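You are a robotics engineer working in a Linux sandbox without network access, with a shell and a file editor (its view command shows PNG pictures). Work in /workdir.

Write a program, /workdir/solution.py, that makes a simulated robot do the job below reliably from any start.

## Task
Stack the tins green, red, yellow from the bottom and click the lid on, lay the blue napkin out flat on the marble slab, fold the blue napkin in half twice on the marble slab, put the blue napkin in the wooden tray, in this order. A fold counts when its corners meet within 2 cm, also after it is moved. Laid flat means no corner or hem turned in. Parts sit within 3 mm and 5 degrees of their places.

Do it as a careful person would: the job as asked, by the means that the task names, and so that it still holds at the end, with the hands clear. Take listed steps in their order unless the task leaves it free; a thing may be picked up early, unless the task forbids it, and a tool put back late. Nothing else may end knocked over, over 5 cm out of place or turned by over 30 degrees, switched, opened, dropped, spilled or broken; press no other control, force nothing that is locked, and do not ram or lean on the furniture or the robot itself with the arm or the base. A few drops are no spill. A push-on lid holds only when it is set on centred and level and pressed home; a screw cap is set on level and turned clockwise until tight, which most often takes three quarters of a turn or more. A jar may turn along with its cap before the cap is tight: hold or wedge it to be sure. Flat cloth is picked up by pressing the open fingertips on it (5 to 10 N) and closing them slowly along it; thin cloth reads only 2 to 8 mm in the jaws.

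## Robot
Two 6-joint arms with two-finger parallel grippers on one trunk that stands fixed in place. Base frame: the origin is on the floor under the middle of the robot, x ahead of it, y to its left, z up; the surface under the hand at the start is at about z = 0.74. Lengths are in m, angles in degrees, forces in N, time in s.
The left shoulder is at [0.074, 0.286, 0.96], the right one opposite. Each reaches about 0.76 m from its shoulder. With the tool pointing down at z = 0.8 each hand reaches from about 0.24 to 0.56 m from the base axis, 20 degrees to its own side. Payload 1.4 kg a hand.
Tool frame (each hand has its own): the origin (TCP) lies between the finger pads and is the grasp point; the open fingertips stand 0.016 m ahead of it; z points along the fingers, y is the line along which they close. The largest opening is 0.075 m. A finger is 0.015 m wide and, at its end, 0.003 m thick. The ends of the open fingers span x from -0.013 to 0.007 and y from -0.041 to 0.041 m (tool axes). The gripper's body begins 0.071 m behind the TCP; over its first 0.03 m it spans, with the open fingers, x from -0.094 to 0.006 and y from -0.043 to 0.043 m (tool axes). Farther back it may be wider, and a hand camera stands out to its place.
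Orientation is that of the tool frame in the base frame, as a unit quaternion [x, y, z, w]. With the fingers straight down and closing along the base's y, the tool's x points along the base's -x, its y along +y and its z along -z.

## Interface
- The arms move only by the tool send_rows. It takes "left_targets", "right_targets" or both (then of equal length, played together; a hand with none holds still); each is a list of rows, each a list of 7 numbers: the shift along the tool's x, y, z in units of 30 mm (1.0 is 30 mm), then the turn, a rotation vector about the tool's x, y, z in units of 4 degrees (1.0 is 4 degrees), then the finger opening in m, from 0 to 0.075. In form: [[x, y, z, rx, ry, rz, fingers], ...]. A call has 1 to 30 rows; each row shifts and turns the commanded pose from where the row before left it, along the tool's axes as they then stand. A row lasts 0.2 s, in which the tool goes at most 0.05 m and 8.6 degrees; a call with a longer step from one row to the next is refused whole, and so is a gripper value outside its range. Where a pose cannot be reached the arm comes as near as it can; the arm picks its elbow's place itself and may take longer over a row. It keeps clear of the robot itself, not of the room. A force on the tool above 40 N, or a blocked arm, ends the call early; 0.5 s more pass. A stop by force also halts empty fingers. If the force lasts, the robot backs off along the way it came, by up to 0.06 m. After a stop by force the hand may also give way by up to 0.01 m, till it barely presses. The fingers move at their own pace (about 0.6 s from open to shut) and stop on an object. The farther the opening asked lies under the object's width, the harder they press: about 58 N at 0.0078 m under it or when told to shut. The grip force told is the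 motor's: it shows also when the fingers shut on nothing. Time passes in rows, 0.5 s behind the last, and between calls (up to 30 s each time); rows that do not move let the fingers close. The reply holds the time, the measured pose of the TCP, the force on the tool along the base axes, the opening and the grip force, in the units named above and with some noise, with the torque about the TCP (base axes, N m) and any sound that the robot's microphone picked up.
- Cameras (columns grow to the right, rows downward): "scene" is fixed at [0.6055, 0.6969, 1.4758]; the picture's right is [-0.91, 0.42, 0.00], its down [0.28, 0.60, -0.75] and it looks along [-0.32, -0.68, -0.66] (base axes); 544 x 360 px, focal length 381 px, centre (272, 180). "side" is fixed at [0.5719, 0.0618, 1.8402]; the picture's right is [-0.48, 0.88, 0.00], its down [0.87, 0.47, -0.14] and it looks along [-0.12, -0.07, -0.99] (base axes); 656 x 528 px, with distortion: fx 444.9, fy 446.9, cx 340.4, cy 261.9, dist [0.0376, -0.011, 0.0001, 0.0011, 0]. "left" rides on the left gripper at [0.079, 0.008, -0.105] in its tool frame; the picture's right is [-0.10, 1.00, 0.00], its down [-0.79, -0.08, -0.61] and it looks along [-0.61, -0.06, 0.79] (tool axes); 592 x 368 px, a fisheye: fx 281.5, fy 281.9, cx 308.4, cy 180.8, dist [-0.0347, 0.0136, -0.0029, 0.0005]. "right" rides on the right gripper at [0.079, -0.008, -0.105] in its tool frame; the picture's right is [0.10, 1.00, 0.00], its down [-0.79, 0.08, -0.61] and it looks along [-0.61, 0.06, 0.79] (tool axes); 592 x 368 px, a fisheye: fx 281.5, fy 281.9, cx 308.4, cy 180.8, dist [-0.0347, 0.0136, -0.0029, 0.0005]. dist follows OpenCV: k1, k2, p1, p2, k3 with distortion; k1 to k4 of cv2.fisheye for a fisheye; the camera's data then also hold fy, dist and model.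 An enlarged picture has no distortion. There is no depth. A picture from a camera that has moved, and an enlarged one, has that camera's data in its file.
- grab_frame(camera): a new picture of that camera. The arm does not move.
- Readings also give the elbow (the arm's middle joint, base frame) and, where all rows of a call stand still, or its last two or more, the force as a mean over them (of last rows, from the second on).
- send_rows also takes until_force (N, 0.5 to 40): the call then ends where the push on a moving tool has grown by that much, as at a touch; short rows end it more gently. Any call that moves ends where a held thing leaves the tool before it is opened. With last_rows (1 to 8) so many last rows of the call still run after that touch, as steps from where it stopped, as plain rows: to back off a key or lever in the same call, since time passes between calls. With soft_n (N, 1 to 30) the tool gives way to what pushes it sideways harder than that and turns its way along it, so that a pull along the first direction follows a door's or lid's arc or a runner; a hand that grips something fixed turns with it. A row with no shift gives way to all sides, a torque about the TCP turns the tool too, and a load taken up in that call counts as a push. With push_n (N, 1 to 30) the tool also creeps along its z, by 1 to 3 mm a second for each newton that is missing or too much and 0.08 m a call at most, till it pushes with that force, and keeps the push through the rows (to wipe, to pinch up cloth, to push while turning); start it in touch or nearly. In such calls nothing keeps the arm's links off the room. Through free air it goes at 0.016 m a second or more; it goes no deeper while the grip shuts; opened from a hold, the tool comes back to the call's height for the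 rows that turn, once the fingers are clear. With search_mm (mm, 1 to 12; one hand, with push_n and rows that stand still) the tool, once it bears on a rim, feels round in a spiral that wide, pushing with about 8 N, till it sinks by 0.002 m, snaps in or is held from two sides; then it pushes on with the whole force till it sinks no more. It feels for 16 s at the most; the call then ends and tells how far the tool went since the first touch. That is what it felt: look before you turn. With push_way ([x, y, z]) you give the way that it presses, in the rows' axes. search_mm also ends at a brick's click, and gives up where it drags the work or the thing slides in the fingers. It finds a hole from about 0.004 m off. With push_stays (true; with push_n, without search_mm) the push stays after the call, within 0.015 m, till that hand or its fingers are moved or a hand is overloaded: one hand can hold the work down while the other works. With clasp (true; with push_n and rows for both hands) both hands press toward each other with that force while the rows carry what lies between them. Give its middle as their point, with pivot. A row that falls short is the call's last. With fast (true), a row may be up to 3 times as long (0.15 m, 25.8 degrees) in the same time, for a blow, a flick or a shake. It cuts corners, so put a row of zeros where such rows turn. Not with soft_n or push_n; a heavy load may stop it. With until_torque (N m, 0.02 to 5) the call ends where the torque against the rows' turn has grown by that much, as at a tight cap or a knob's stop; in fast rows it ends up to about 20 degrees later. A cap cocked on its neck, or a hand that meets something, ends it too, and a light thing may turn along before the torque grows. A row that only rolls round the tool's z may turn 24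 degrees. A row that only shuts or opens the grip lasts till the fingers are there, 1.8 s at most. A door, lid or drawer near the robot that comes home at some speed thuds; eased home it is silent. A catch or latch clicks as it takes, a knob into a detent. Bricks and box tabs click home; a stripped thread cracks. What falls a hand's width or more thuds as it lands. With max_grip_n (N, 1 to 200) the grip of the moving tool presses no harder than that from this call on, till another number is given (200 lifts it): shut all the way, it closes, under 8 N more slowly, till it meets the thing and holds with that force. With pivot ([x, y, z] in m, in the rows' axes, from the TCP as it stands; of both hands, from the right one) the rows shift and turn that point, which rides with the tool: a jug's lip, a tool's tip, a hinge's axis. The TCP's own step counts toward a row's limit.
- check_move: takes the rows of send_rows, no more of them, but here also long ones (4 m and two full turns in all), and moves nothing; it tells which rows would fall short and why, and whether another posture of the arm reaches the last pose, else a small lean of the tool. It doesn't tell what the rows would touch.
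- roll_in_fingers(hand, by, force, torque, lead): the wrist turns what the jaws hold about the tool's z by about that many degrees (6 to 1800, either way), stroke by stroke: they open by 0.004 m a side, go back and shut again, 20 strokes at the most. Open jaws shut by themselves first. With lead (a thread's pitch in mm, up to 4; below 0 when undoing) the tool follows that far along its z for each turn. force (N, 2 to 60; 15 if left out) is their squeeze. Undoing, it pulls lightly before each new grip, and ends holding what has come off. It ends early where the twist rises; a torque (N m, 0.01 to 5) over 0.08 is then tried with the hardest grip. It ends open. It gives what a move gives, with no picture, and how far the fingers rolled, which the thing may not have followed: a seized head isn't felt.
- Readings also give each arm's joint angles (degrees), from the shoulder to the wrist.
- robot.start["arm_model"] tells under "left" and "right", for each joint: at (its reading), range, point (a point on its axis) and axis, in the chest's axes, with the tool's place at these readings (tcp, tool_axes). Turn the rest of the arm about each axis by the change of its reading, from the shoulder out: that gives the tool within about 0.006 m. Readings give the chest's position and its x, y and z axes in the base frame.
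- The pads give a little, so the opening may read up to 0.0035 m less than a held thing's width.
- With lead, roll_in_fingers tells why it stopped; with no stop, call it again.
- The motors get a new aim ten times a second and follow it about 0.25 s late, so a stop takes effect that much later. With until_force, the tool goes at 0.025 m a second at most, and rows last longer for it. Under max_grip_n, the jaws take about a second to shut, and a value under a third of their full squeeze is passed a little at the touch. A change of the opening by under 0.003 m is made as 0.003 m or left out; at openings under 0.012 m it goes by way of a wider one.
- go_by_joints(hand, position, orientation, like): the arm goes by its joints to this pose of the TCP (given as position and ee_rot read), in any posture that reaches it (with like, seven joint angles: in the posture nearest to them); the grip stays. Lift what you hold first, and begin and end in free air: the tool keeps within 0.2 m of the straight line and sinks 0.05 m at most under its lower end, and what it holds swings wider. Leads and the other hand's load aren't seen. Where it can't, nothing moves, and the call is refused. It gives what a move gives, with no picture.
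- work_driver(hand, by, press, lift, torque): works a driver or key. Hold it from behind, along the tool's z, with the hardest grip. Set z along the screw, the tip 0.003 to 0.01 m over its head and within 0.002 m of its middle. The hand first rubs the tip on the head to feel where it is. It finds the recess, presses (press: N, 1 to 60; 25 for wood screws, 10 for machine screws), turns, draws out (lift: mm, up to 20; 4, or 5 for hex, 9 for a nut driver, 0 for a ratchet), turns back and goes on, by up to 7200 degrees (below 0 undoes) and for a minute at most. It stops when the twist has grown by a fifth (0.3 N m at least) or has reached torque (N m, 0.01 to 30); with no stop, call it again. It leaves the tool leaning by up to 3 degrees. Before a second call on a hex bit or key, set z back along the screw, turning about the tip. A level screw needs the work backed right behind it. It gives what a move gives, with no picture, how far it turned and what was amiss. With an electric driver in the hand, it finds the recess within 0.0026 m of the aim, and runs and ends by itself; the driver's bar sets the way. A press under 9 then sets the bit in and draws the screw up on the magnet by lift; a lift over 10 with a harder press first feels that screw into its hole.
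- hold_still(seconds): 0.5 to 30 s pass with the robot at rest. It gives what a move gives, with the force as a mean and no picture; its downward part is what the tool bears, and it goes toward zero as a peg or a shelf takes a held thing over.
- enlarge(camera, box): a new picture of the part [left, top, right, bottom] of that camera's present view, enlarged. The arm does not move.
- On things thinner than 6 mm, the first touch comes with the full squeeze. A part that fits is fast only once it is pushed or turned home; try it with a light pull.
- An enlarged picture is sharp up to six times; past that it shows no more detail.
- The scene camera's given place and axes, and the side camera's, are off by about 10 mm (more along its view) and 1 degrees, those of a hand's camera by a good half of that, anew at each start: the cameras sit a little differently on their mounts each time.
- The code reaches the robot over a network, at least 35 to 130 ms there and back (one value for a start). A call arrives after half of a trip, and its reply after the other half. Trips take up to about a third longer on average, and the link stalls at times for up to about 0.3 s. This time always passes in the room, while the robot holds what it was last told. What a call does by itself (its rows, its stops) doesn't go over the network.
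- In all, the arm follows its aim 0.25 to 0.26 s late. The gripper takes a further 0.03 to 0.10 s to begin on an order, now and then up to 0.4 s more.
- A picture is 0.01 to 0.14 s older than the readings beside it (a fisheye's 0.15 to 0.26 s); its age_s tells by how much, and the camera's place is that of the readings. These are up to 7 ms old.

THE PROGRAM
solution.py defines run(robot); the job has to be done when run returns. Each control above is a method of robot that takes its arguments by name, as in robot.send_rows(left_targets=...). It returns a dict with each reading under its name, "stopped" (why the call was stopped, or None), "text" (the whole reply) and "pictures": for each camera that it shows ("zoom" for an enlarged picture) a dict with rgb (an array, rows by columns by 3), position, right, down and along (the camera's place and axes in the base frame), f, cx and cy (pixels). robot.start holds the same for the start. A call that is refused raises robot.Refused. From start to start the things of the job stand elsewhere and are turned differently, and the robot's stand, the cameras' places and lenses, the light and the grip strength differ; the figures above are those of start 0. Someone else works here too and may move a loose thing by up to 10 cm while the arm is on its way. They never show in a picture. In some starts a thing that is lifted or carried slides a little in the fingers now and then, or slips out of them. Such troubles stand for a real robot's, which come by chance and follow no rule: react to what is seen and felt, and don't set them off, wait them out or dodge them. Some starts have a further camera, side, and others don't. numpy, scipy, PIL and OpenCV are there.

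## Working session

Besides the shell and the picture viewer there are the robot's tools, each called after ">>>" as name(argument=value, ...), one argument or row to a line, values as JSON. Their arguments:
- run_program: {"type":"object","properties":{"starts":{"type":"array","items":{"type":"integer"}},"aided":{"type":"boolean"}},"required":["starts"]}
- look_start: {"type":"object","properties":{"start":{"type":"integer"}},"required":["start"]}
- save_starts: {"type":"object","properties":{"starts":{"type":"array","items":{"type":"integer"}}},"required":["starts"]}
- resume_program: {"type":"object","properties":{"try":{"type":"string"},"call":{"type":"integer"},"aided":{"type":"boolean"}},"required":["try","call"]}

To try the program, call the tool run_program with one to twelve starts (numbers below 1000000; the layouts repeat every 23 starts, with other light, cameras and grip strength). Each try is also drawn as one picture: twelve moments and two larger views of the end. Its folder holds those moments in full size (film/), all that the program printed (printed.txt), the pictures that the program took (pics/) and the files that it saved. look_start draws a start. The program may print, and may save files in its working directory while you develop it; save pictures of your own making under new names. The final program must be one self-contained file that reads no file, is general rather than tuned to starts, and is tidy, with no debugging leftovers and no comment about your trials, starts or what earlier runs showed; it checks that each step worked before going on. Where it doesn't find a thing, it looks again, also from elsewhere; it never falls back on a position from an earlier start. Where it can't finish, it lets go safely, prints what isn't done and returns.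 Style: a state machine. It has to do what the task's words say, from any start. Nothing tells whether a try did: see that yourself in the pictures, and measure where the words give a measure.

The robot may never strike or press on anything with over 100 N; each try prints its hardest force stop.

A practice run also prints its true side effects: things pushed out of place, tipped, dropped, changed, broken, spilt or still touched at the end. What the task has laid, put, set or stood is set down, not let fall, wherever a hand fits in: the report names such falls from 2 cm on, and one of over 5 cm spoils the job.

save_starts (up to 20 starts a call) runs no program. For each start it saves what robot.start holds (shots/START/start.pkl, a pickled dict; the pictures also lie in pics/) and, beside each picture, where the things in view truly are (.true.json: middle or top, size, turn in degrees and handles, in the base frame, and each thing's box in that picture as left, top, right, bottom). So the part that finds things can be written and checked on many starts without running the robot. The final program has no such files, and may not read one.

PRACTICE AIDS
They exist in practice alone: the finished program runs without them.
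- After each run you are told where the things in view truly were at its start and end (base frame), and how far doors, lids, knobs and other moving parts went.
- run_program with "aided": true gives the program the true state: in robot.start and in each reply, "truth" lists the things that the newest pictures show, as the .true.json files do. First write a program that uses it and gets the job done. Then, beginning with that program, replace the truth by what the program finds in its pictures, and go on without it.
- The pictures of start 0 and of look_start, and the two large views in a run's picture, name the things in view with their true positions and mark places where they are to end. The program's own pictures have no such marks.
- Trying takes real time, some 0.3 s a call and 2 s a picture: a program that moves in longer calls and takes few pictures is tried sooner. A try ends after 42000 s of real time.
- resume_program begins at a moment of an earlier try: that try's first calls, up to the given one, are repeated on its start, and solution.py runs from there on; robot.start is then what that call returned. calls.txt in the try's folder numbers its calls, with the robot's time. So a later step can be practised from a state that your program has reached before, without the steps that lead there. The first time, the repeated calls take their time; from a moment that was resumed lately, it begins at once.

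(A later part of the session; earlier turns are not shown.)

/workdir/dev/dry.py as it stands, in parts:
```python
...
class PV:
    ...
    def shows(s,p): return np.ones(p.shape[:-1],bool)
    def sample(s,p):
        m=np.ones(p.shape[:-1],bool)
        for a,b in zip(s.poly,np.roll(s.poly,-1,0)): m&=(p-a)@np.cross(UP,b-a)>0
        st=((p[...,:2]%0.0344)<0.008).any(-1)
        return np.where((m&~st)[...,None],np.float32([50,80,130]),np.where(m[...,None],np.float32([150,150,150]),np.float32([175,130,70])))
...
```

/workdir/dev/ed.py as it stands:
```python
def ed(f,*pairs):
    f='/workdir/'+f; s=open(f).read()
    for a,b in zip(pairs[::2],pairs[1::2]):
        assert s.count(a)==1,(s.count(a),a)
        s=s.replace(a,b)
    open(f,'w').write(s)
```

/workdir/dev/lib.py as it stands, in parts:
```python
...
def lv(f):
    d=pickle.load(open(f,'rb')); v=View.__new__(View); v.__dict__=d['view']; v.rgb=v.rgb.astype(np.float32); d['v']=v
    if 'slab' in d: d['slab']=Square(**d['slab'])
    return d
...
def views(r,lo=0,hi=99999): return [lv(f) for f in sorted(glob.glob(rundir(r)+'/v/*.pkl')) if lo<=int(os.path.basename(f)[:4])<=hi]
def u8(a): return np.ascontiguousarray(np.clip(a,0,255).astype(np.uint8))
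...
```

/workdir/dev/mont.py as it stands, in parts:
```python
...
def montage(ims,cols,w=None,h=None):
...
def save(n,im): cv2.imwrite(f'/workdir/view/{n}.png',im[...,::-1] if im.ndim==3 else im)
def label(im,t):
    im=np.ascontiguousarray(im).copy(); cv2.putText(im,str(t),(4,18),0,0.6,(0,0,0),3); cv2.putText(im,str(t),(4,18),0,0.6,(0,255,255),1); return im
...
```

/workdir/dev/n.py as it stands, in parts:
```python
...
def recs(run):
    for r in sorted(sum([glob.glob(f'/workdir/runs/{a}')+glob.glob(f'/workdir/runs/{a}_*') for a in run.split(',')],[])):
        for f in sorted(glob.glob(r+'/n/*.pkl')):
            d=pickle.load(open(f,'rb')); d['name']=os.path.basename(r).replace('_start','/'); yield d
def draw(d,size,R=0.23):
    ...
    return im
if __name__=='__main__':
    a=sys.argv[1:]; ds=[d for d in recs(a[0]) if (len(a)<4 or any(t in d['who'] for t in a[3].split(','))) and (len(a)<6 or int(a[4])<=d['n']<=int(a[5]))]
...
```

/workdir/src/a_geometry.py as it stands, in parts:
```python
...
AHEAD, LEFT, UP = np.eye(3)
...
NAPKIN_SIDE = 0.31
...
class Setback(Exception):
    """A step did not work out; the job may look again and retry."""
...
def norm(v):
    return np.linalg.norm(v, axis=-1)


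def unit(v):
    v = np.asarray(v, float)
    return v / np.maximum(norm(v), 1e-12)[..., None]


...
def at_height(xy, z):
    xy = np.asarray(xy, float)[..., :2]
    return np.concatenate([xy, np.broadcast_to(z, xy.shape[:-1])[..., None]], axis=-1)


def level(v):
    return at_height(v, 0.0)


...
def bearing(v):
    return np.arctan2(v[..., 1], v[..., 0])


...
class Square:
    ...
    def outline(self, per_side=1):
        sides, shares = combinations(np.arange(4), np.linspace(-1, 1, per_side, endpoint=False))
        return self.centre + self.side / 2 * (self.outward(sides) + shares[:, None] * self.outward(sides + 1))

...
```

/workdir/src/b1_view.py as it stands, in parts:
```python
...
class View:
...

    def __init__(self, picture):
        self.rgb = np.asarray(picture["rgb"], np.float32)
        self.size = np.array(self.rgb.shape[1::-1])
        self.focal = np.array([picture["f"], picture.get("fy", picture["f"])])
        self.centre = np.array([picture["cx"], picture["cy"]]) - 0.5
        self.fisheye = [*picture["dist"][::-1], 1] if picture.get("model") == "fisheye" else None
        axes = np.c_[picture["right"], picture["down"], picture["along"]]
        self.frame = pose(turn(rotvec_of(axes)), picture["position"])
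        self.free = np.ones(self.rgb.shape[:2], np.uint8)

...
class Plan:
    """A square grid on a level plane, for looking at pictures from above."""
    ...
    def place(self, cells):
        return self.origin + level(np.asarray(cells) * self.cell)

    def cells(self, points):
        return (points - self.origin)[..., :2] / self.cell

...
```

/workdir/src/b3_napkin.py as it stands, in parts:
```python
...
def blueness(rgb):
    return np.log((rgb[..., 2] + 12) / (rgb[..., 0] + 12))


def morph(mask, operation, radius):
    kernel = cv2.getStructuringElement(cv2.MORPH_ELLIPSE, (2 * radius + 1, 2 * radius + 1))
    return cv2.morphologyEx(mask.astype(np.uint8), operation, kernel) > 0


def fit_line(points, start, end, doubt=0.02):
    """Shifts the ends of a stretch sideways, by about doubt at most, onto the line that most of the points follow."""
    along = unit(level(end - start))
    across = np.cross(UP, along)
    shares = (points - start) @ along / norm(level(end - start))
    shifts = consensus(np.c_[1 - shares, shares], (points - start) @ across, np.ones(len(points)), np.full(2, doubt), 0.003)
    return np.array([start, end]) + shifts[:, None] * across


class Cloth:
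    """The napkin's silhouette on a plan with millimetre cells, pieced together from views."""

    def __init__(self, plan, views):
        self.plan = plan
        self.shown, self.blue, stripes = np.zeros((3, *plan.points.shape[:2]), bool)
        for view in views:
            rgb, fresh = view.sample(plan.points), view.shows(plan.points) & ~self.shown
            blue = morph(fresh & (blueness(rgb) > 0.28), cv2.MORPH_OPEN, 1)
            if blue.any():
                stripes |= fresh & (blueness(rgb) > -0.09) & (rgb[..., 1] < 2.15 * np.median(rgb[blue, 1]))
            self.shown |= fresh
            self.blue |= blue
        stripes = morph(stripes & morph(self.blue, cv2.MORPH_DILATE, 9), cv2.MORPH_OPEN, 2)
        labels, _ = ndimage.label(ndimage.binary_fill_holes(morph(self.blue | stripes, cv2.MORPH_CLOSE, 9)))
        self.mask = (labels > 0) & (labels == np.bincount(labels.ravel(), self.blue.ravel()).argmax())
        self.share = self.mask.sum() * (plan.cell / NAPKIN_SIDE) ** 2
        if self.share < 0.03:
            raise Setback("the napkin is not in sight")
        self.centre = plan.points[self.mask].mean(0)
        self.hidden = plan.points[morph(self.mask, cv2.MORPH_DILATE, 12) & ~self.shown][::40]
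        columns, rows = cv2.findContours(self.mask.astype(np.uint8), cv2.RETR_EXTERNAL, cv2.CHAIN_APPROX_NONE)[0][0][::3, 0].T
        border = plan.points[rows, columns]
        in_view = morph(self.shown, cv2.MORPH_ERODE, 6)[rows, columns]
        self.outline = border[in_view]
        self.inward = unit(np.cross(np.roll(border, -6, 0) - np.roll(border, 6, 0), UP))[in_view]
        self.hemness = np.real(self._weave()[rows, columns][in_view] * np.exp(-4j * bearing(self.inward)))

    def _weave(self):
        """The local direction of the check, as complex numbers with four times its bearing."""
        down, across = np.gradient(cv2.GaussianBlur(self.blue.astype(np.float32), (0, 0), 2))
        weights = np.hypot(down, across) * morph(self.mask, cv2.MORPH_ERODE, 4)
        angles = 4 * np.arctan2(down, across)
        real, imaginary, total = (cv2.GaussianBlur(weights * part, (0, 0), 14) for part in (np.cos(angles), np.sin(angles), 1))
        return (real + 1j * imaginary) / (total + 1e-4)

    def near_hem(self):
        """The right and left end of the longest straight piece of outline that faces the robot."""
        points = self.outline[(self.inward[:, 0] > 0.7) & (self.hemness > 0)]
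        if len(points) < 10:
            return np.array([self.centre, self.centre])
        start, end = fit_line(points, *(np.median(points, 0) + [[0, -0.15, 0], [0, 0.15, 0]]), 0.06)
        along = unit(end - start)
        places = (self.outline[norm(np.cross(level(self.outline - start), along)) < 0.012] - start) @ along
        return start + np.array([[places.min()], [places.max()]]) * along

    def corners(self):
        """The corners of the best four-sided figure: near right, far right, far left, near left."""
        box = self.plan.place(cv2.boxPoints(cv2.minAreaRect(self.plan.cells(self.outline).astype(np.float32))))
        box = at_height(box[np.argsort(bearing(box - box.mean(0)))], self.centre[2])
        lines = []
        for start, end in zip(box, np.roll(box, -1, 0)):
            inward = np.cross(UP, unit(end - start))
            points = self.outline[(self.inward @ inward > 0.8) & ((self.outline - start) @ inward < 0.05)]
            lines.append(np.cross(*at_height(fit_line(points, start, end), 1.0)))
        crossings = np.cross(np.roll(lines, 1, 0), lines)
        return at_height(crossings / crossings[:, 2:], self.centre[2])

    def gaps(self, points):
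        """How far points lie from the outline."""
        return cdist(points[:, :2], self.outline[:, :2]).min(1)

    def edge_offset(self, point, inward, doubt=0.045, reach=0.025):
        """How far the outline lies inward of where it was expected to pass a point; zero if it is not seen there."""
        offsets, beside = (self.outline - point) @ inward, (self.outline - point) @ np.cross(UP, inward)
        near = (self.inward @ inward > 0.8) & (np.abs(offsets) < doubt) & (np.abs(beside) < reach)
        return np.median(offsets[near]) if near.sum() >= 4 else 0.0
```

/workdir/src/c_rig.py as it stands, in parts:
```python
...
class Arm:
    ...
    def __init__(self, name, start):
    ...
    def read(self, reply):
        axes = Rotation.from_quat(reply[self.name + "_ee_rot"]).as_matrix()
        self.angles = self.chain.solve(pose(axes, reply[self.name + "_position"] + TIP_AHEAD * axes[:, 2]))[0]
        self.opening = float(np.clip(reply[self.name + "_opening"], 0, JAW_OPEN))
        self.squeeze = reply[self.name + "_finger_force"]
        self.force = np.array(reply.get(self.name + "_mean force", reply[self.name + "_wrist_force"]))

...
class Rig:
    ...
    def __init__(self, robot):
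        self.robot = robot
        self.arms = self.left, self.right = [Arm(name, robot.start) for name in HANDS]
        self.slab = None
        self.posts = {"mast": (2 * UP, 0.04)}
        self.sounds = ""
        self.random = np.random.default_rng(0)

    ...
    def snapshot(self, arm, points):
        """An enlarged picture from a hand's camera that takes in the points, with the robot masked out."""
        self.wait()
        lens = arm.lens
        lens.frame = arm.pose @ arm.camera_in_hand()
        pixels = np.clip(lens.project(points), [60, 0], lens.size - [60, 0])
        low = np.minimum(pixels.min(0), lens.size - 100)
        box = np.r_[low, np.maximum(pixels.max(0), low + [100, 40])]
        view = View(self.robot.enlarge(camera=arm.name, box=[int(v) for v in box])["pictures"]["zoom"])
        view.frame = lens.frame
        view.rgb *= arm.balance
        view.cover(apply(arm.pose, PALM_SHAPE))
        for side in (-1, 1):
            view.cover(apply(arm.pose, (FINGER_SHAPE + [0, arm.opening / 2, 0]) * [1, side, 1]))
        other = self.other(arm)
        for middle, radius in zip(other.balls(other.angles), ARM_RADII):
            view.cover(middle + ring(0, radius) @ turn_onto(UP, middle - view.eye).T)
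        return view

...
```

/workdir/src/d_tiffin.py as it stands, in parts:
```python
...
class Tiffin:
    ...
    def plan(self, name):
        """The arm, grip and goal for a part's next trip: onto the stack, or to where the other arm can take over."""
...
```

View /workdir/view/v.png

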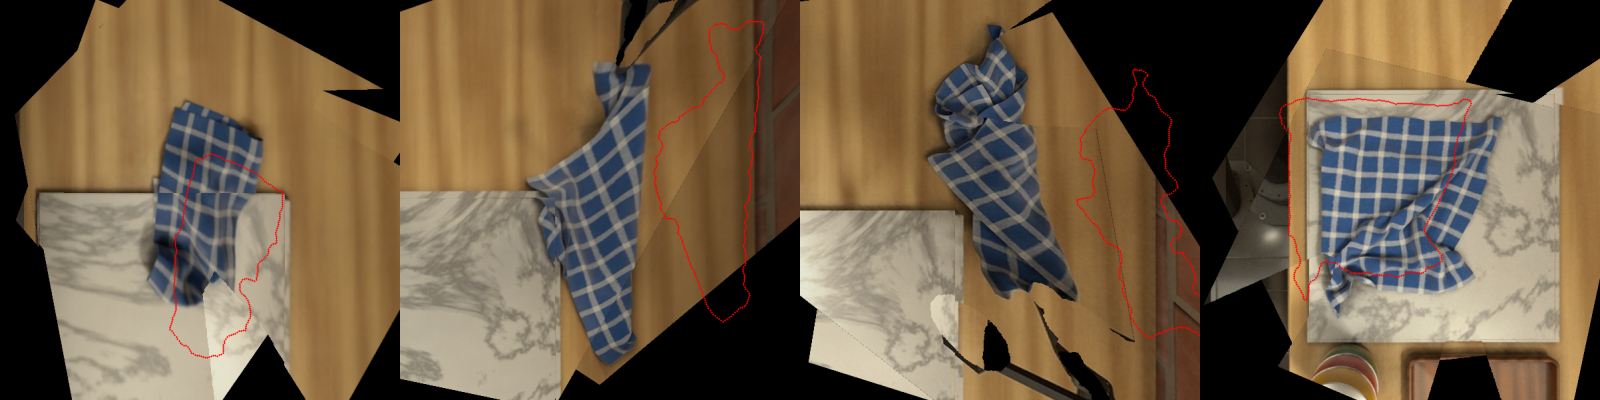

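```bash
cd /workdir/dev && cat > /tmp/a.py <<'EOF'
import sys; sys.path.insert(0,'/workdir/dev')
from n import *
for r in sorted(glob.glob('/workdir/runs/035*')):
    fs=sorted(glob.glob(r+'/v/*.pkl')); out=[]
    for f in fs[len(fs)//2::5]:
        d=lv(f); v=d['v']
        if 'slab' not in d: continue
        pl=Plan(d['slab'].centre,0.18,0.001); rgb=v.sample(pl.points); s=v.shows(pl.points); b=blueness(rgb)
        blue=morph(s&(b>0.28),cv2.MORPH_OPEN,1)
        if blue.sum()<5000: continue
        st=morph(blue,cv2.MORPH_CLOSE,9)&~morph(blue,cv2.MORPH_DILATE,2); m=s&~morph(blue,cv2.MORPH_DILATE,12)
        if st.sum()<50: out.append('nostripe'); continue
        p=lambda x,q:np.round(100*np.percentile(x,q)).astype(int).tolist()
        out.append(f"B{p(b[blue],[50])} S{p(b[st],[20,50,80])} M{p(b[m],[5,50,95,99.5])} g{np.median(rgb[blue,1]):.0f}/{np.median(rgb[st,1]):.0f}/{np.median(rgb[m,1]):.0f}")
    print(r[-11:]); print('\n'.join(out[:5]))
EOF
python3 /tmp/a.py
```

```text
/035_start1
B[59] S[-7, -4, -1] M[-22, -19, -6, 0] g88/162/200
B[61] S[-8, -4, -2] M[-22, -19, -6, -2] g92/169/202
B[59] S[-9, -4, -2] M[-22, -20, -17, -13] g95/173/178
B[51] S[-8, -3, -1] M[-20, -18, -17, -16] g81/142/172
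B[62] S[-10, -4, -2] M[-20, -18, -14, -10] g82/152/195
035_start11
B[53] S[-9, -4, 0] M[-21, -18, -16, -15] g68/127/182
B[56] S[-8, -3, -1] M[-22, -19, -16, -14] g88/158/164
B[60] S[-8, -3, -1] M[-20, -18, -6, 0] g85/158/186
B[64] S[-9, -3, -1] M[-21, -18, -10, -4] g82/156/169
B[63] S[-7, -2, -1] M[-21, -19, -16, -15] g80/150/165
035_start17
B[59] S[-9, -4, -2] M[-22, -19, -14, -12] g92/169/186
B[61] S[-9, -3, -2] M[-22, -19, -13, 0] g99/178/199
035_start20
B[60] S[-6, -2, -1] M[-20, -18, 3, 4] g104/189/229
B[59] S[-7, -3, -2] M[-19, -9, 3, 4] g104/190/252
B[47] S[-5, -3, 0] M[-20, -17, -4, 14] g110/190/224
B[52] S[-8, -4, -2] M[-19, -17, -14, -13] g100/174/214
B[56] S[-8, -4, -3] M[-20, -15, 3, 4] g105/191/241
/035_start4
B[61] S[-8, -3, -1] M[-21, -19, -17, -15] g62/117/144
B[51] S[-6, -2, 1] M[-21, -19, -16, -5] g69/120/161
B[62] S[-6, -2, 1] M[-21, -18, -16, -15] g62/116/159
B[66] S[-8, -2, 0] M[-22, -19, -16, -15] g71/136/145
B[65] S[-8, -2, 0] M[-24, -19, -16, -14] g72/135/152
/035_start7
B[65] S[-8, -2, 0] M[-22, -19, -16, -15] g80/149/172
```

```bash
cd /workdir/dev && cat > /tmp/a.py <<'EOF'
import sys; sys.path.insert(0,'/workdir/dev')
from n import *
for r in sorted(glob.glob('/workdir/runs/035*')):
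    fs=sorted(glob.glob(r+'/v/*.pkl')); M=[];S=[]
    for f in fs[len(fs)//3::3]:
        d=lv(f); v=d['v']
        if 'slab' not in d: continue
        pl=Plan(d['slab'].centre,0.175,0.001); rgb=cv2.GaussianBlur(v.sample(pl.points),(0,0),1); s=morph(v.shows(pl.points),cv2.MORPH_ERODE,3); b=blueness(rgb)
        blue=morph(s&(b>0.28),cv2.MORPH_OPEN,1)
        if blue.sum()<5000: continue
        st=morph(blue,cv2.MORPH_CLOSE,9)&~morph(blue,cv2.MORPH_DILATE,2); m=s&~morph(blue,cv2.MORPH_DILATE,16)
        M.append(np.c_[rgb[m,1],b[m]]); S.append(np.c_[rgb[st,1],b[st]])
    M=np.concatenate(M);S=np.concatenate(S); print(r[-11:])
    for nm,X,q in (('M',M,(50,99)),('S',S,(25,50))):
        print(nm,end=' ')
        for lo,hi in ((0,60),(60,90),(90,130),(130,180),(180,200),(200,215),(215,225),(225,235),(235,245),(245,300)):
            x=X[(X[:,0]>=lo)&(X[:,0]<hi),1]
            print(f'{lo}:',(np.round(100*np.percentile(x,q)).astype(int).tolist(),round(100*len(x)/len(X))) if len(x)>100 else '-',end=' ')
        print()
EOF
python3 /tmp/a.py
```

```text
/035_start1
M 0: - 60: - 90: ([-23, -20], 1) 130: ([-20, -17], 33) 180: ([-19, -16], 24) 200: ([-18, -10], 19) 215: ([-16, 1], 9) 225: ([-14, -6], 7) 235: ([-8, 1], 5) 245: ([-6, 0], 1) 
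S 0: ([2, 8], 0) 60: ([-4, 0], 2) 90: ([-6, -2], 10) 130: ([-4, -3], 73) 180: ([-13, -9], 10) 200: ([-14, -12], 4) 215: ([-14, -13], 1) 225: ([-13, -12], 0) 235: - 245: - 
035_start11
M 0: ([20, 26], 0) 60: ([-26, 13], 1) 90: ([-22, -16], 7) 130: ([-19, -16], 64) 180: ([-18, -16], 24) 200: ([-17, -15], 3) 215: ([-15, -13], 1) 225: ([-13, -11], 0) 235: ([-11, -10], 0) 245: - 
S 0: ([-3, 1], 1) 60: ([-4, -1], 2) 90: ([-4, -1], 9) 130: ([-3, -1], 78) 180: ([-13, -12], 8) 200: ([-14, -13], 2) 215: ([-13, -12], 0) 225: - 235: - 245: - 
035_start17
M 0: - 60: - 90: ([-22, -20], 1) 130: ([-20, -15], 38) 180: ([-19, -15], 27) 200: ([-18, -15], 16) 215: ([-18, -14], 9) 225: ([-16, -11], 3) 235: ([-14, -8], 2) 245: ([-8, 0], 4) 
S 0: - 60: ([-4, -2], 2) 90: ([-5, -3], 10) 130: ([-4, -2], 67) 180: ([-12, -7], 15) 200: ([-15, -13], 4) 215: ([-14, -13], 1) 225: ([-14, -13], 1) 235: - 245: - 
035_start20
M 0: - 60: - 90: ([-23, -17], 1) 130: ([-19, -17], 8) 180: ([-19, -17], 11) 200: ([-19, -17], 12) 215: ([-18, -16], 10) 225: ([-17, -14], 10) 235: ([-15, -10], 9) 245: ([-2, 4], 38) 
S 0: ([-5, 1], 0) 60: ([-2, 2], 1) 90: ([-3, 0], 3) 130: ([-3, -1], 22) 180: ([-3, -2], 33) 200: ([-4, -2], 20) 215: ([-7, -3], 9) 225: ([-10, -5], 5) 235: ([-11, -7], 4) 245: ([-7, -4], 4) 
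/035_start4
M 0: ([-14, 0], 0) 60: ([-27, -11], 0) 90: ([-20, -17], 17) 130: ([-18, -16], 79) 180: ([-17, -15], 3) 200: - 215: - 225: - 235: - 245: - 
S 0: ([-2, 8], 1) 60: ([-4, -2], 9) 90: ([-3, -1], 43) 130: ([-8, -2], 47) 180: - 200: - 215: - 225: - 235: - 245: - 
/035_start7
M 0: - 60: ([-20, -19], 0) 90: ([-21, -18], 7) 130: ([-20, -16], 65) 180: ([-19, -15], 19) 200: ([-16, -12], 7) 215: ([-11, -8], 1) 225: ([-9, -6], 0) 235: ([-3, -2], 0) 245: - 
S 0: ([-8, -3], 0) 60: ([-3, 2], 2) 90: ([-3, -1], 10) 130: ([-3, -1], 80) 180: ([-13, -11], 7) 200: ([-12, -12], 1) 215: - 225: - 235: - 245: - 
```

```bash
cd /workdir/dev && cat > /tmp/e.py <<'EOF'
import sys; sys.path.insert(0,'/workdir/dev')
from ed import ed
ed('src/b1_view.py','''    def __init__(self, picture):
        self.rgb = np.asarray(picture["rgb"], np.float32)
''','''    def __init__(self, picture, balance=(1, 1, 1)):
        self.rgb = np.asarray(picture["rgb"] * np.asarray(balance), np.float32)
        self.glare = 230 * balance[0]
''')
ed('src/c_rig.py','''["pictures"]["zoom"])
        view.frame = lens.frame
        view.rgb *= arm.balance
''','''["pictures"]["zoom"], arm.balance)
        view.frame = lens.frame
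''')
ed('src/b3_napkin.py','''            blue = morph(fresh & (blueness(rgb) > 0.28), cv2.MORPH_OPEN, 1)
            if blue.any():
                stripes |= fresh & (blueness(rgb) > -0.09) & (rgb[..., 1] < 2.15 * np.median(rgb[blue, 1]))
            self.shown |= fresh
            self.blue |= blue
''','''            self.blue |= morph(fresh & (blueness(rgb) > 0.28), cv2.MORPH_OPEN, 1)
            stripes |= fresh & (cv2.GaussianBlur(blueness(rgb), (0, 0), 1) > -0.115) & (rgb[..., 0] < view.glare)
            self.shown |= fresh
''')
ed('dev/lib.py',"v.rgb=v.rgb.astype(np.float32); d['v']=v","v.rgb=v.rgb.astype(np.float32); d['v']=v; v.__dict__.setdefault('glare',225)")
EOF
python3 /tmp/e.py; cat > /tmp/a.py <<'EOF'
import sys; sys.path.insert(0,'/workdir/dev')
from n import *
L=[]
for run,lo,hi in (('035_start4',515,525),('035_start4',540,548),('035_start11',605,613),('035_start17',435,444),('035_start17',460,468),('035_start20',662,670)):
    for d in views(run,lo,hi):
        if d['opening']>0.01: continue
        v=d['v']; pl=Plan(at_height(d['hand'][:3,3]-0.05*AHEAD,0.75),0.16,0.001); c=Cloth(pl,[v]); im=u8(v.sample(pl.points))
        for p in c.outline: cv2.circle(im,tuple(pl.cells(p).round().astype(int).tolist()),0,(255,0,0),-1)
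        L.append(label(im,f"{run[9:]} {d['n']}"))
save('v',montage(L,5,350,350))
EOF
python3 /tmp/a.py
```

```text
(no output)
```

View /workdir/view/v.png

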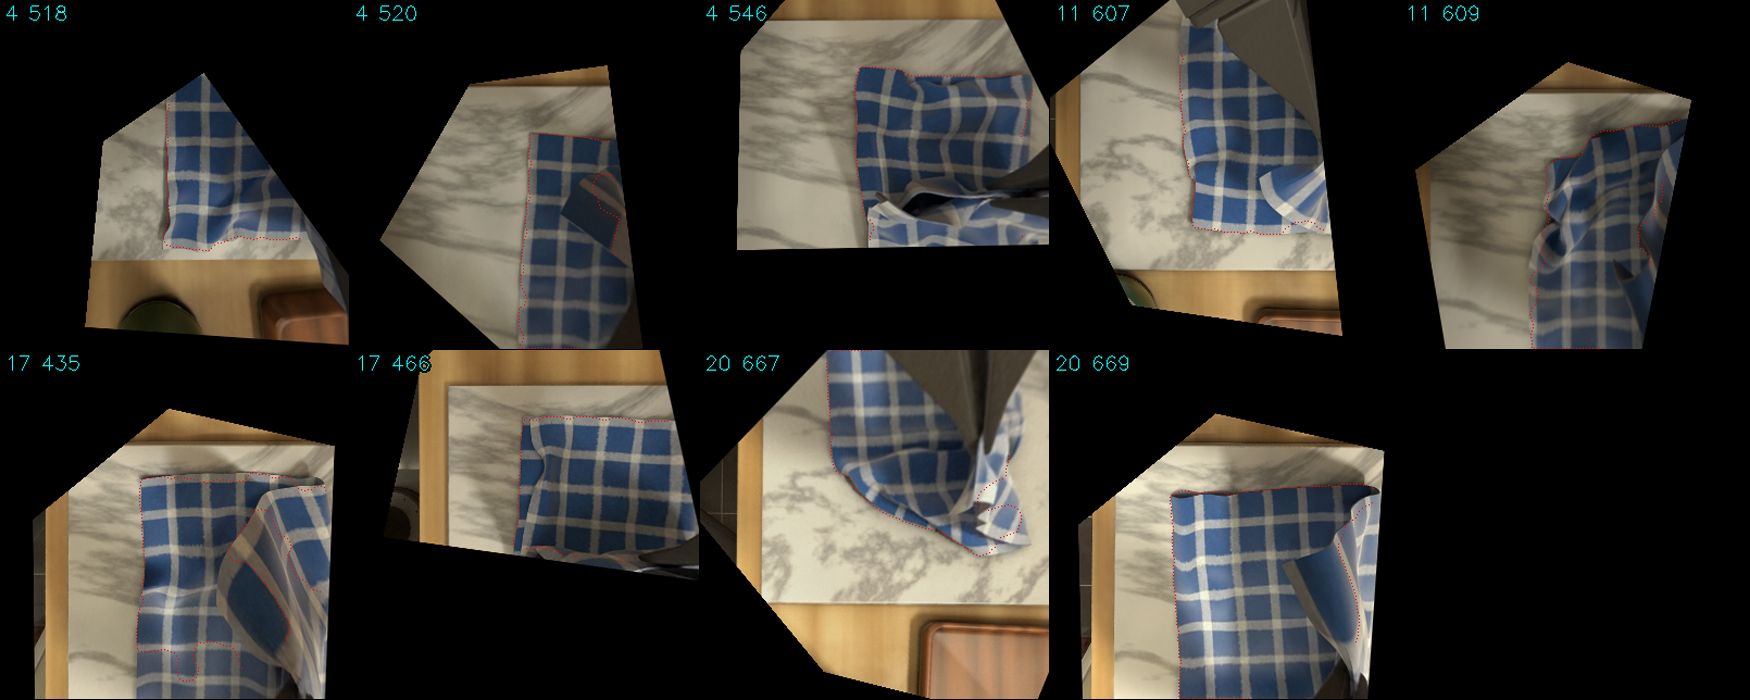

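```bash
cd /workdir && cp -r src /tmp/src_035 && cat > /tmp/e.py <<'EOF'
import sys,re; sys.path.insert(0,'/workdir/dev')
from ed import ed
s=open('/workdir/src/b3_napkin.py').read()
s=s[:s.index('class Cloth:')]+'''class Cloth:
    """The napkin's silhouette on a plan with millimetre cells, pieced together from views."""

    def __init__(self, plan, views):
        self.plan = plan
        shown, blue, stripes = np.zeros((3, *plan.points.shape[:2]), bool)
        for view in views:
            rgb, fresh = view.sample(plan.points), view.shows(plan.points) & ~shown
            tint = cv2.GaussianBlur(blueness(rgb), (0, 0), 1)
            blue |= morph(fresh & (tint > 0.16) & (rgb[..., 2] > rgb[..., 0] + 14), cv2.MORPH_OPEN, 1)
            stripes |= fresh & (tint > -0.115) & (rgb[..., 0] < view.glare)
            shown |= fresh
        stripes = morph(stripes & morph(blue, cv2.MORPH_DILATE, 9), cv2.MORPH_OPEN, 2)
        labels, _ = ndimage.label(ndimage.binary_fill_holes(morph(blue | stripes, cv2.MORPH_CLOSE, 9)))
        mask = (labels > 0) & (labels == np.bincount(labels.ravel(), blue.ravel()).argmax())
        self.share = mask.sum() * (plan.cell / NAPKIN_SIDE) ** 2
        if self.share < 0.03:
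            raise Setback("the napkin is not in sight")
        self.centre = plan.points[mask].mean(0)
        self.hidden = plan.points[morph(mask, cv2.MORPH_DILATE, 12) & ~shown][::40]
        columns, rows = cv2.findContours(mask.astype(np.uint8), cv2.RETR_EXTERNAL, cv2.CHAIN_APPROX_NONE)[0][0][::3, 0].T
        border, weave = plan.points[rows, columns], weave_of(blue, mask)[rows, columns]
        inward = unit(np.cross(np.roll(border, -6, 0) - np.roll(border, 6, 0), UP))
        behind, ahead = (unit(level(np.roll(border, steps, 0) - border)) for steps in (12, -12))
        hemness, *leg_fits = (np.real(weave * np.exp(-4j * bearing(way))) for way in (inward, behind, ahead))
        cornerness = np.maximum(np.min(leg_fits, axis=0), 0) * np.cross(behind, ahead)[:, 2]
        in_view = morph(shown, cv2.MORPH_ERODE, 6)[rows, columns]
        if in_view.sum() < 20:
            raise Setback("the napkin's edge is not in sight")
        self.outline, self.inward, self.hemness, self.cornerness = (part[in_view] for part in (border, inward, hemness, cornerness))

    def near_hem(self):
        """The right and left end of the longest straight hem that faces the robot."""
        facing = (self.inward[:, 0] > 0.6) & (self.hemness > 0.2)
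        if facing.sum() >= 20:
            points = self.outline[facing]
            start, end = fit_line(points, *(np.median(points, 0) + [[0, -0.15, 0], [0, 0.15, 0]]), 0.08)
            along = unit(end - start)
            places, offsets = np.array([along, np.cross(along, UP)]) @ (self.outline - start).T
            hem = places[facing & (np.abs(offsets) < 0.012) & (np.abs(self.inward @ along) < 0.4)]
            if len(hem) >= 20:
                places = places[(np.abs(offsets) < 0.015) & (places > hem.min() - 0.025) & (places < hem.max() + 0.025)]
                return start + np.array([[places.min()], [places.max()]]) * along
        return np.array([self.centre, self.centre])

    def corners(self):
        """The corners of the best four-sided figure: near right, far right, far left, near left."""
        box = self.plan.place(cv2.boxPoints(cv2.minAreaRect(self.plan.cells(self.outline).astype(np.float32))))
        box = at_height(box[np.argsort(bearing(box - box.mean(0)))], self.centre[2])
        lines = []
        for start, end in zip(box, np.roll(box, -1, 0)):
            inward = np.cross(UP, unit(end - start))
            points = self.outline[(self.inward @ inward > 0.8) & ((self.outline - start) @ inward < 0.05)]
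            lines.append(np.cross(*at_height(fit_line(points, start, end), 1.0)))
        crossings = np.cross(np.roll(lines, 1, 0), lines)
        return at_height(crossings / crossings[:, 2:], self.centre[2])

    def gaps(self, points):
        """How far points lie from the outline."""
        return cdist(points[:, :2], self.outline[:, :2]).min(1)

    def corner_near(self, guess, edges):
        """The corner near a guess from which two edges run in these directions, or None if they are not seen."""
        for doubt in (0.06, 0.02):
            for along, inward in (edges, edges[::-1]):
                places, offsets = np.array([along, inward]) @ (self.outline - guess).T
                near = (self.inward @ inward > 0.85) & (np.abs(offsets) < doubt) & (np.abs(places - 0.025) < doubt)
                if near.sum() < 3:
                    return None
                guess = guess + np.median(offsets[near]) * inward
        return guess
'''
s=s.replace('''def fit_line(''','''def weave_of(blue, mask):
    """The local direction of the check, as complex numbers with four times its bearing."""
    down, across = np.gradient(cv2.GaussianBlur(blue.astype(np.float32), (0, 0), 2))
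    weights = np.hypot(down, across) * morph(mask, cv2.MORPH_ERODE, 4)
    angles = 4 * np.arctan2(down, across)
    real, imaginary, total = (cv2.GaussianBlur(weights * part, (0, 0), 14) for part in (np.cos(angles), np.sin(angles), 1))
    return (real + 1j * imaginary) / (total + 1e-4)


def fit_line(''')
open('/workdir/src/b3_napkin.py','w').write(s)
EOF
python3 /tmp/e.py; cat > dev/t_cloth.py <<'EOF'
import sys; sys.path.insert(0,'/workdir/dev')
from n import *
class IV:
    glare=225
    def __init__(s,im): s.im=im.astype(np.float32)
    def sample(s,p): return s.im
    def shows(s,p): return s.im.max(-1)>0
def cloth_of(d):
    im=cv2.imdecode(d['im'],1); return Cloth(Plan(at_height(d['centre'],0.75),(len(im)-1)/2000,0.001),[IV(im)])
if __name__=='__main__':
  a=sys.argv[1:]; L=[]
  for d in recs(a[0]):
    if not any(t in d['who'] for t in a[3].split(',')): continue
    c=cloth_of(d); im=cv2.imdecode(d['im'],1); px=lambda p:tuple(c.plan.cells(p).round().astype(int).tolist())
    if d['true'] is not None: d['true']=d['true']+level(c.centre-d['c'])*(norm(c.centre-d['c'])>0.012)
    for p,h in zip(c.outline-0.006*c.inward,c.hemness):
        if h>0.3: cv2.circle(im,px(p),2,(255,255,255),-1)
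    k=c.cornerness
    for i in np.flatnonzero((k==ndimage.maximum_filter1d(k,21,mode='wrap'))&(k>0.25)):
        cv2.circle(im,px(c.outline[i]),5,(0,255,255),-1); cv2.putText(im,f'{k[i]:.1f}'[1:],px(c.outline[i]-0.03*c.inward[i]-0.015*AHEAD),0,0.9,(0,0,0),3)
    d['im']=cv2.imencode('.png',im)[1]; d['outline']=c.outline; d['hem']=c.near_hem(); d['bites']=[]; d['open']=round(1e3*norm(np.diff(d['hem'],axis=0))[0]); L.append(draw(d,int(a[2])))
  L=L[::int(a[4])] if len(a)>4 else L
  print(len(L)); save('v',montage(L,int(a[1])))
EOF
python3 dev/t_cloth.py 033,035 8 215 let_go
```

```text
33
```

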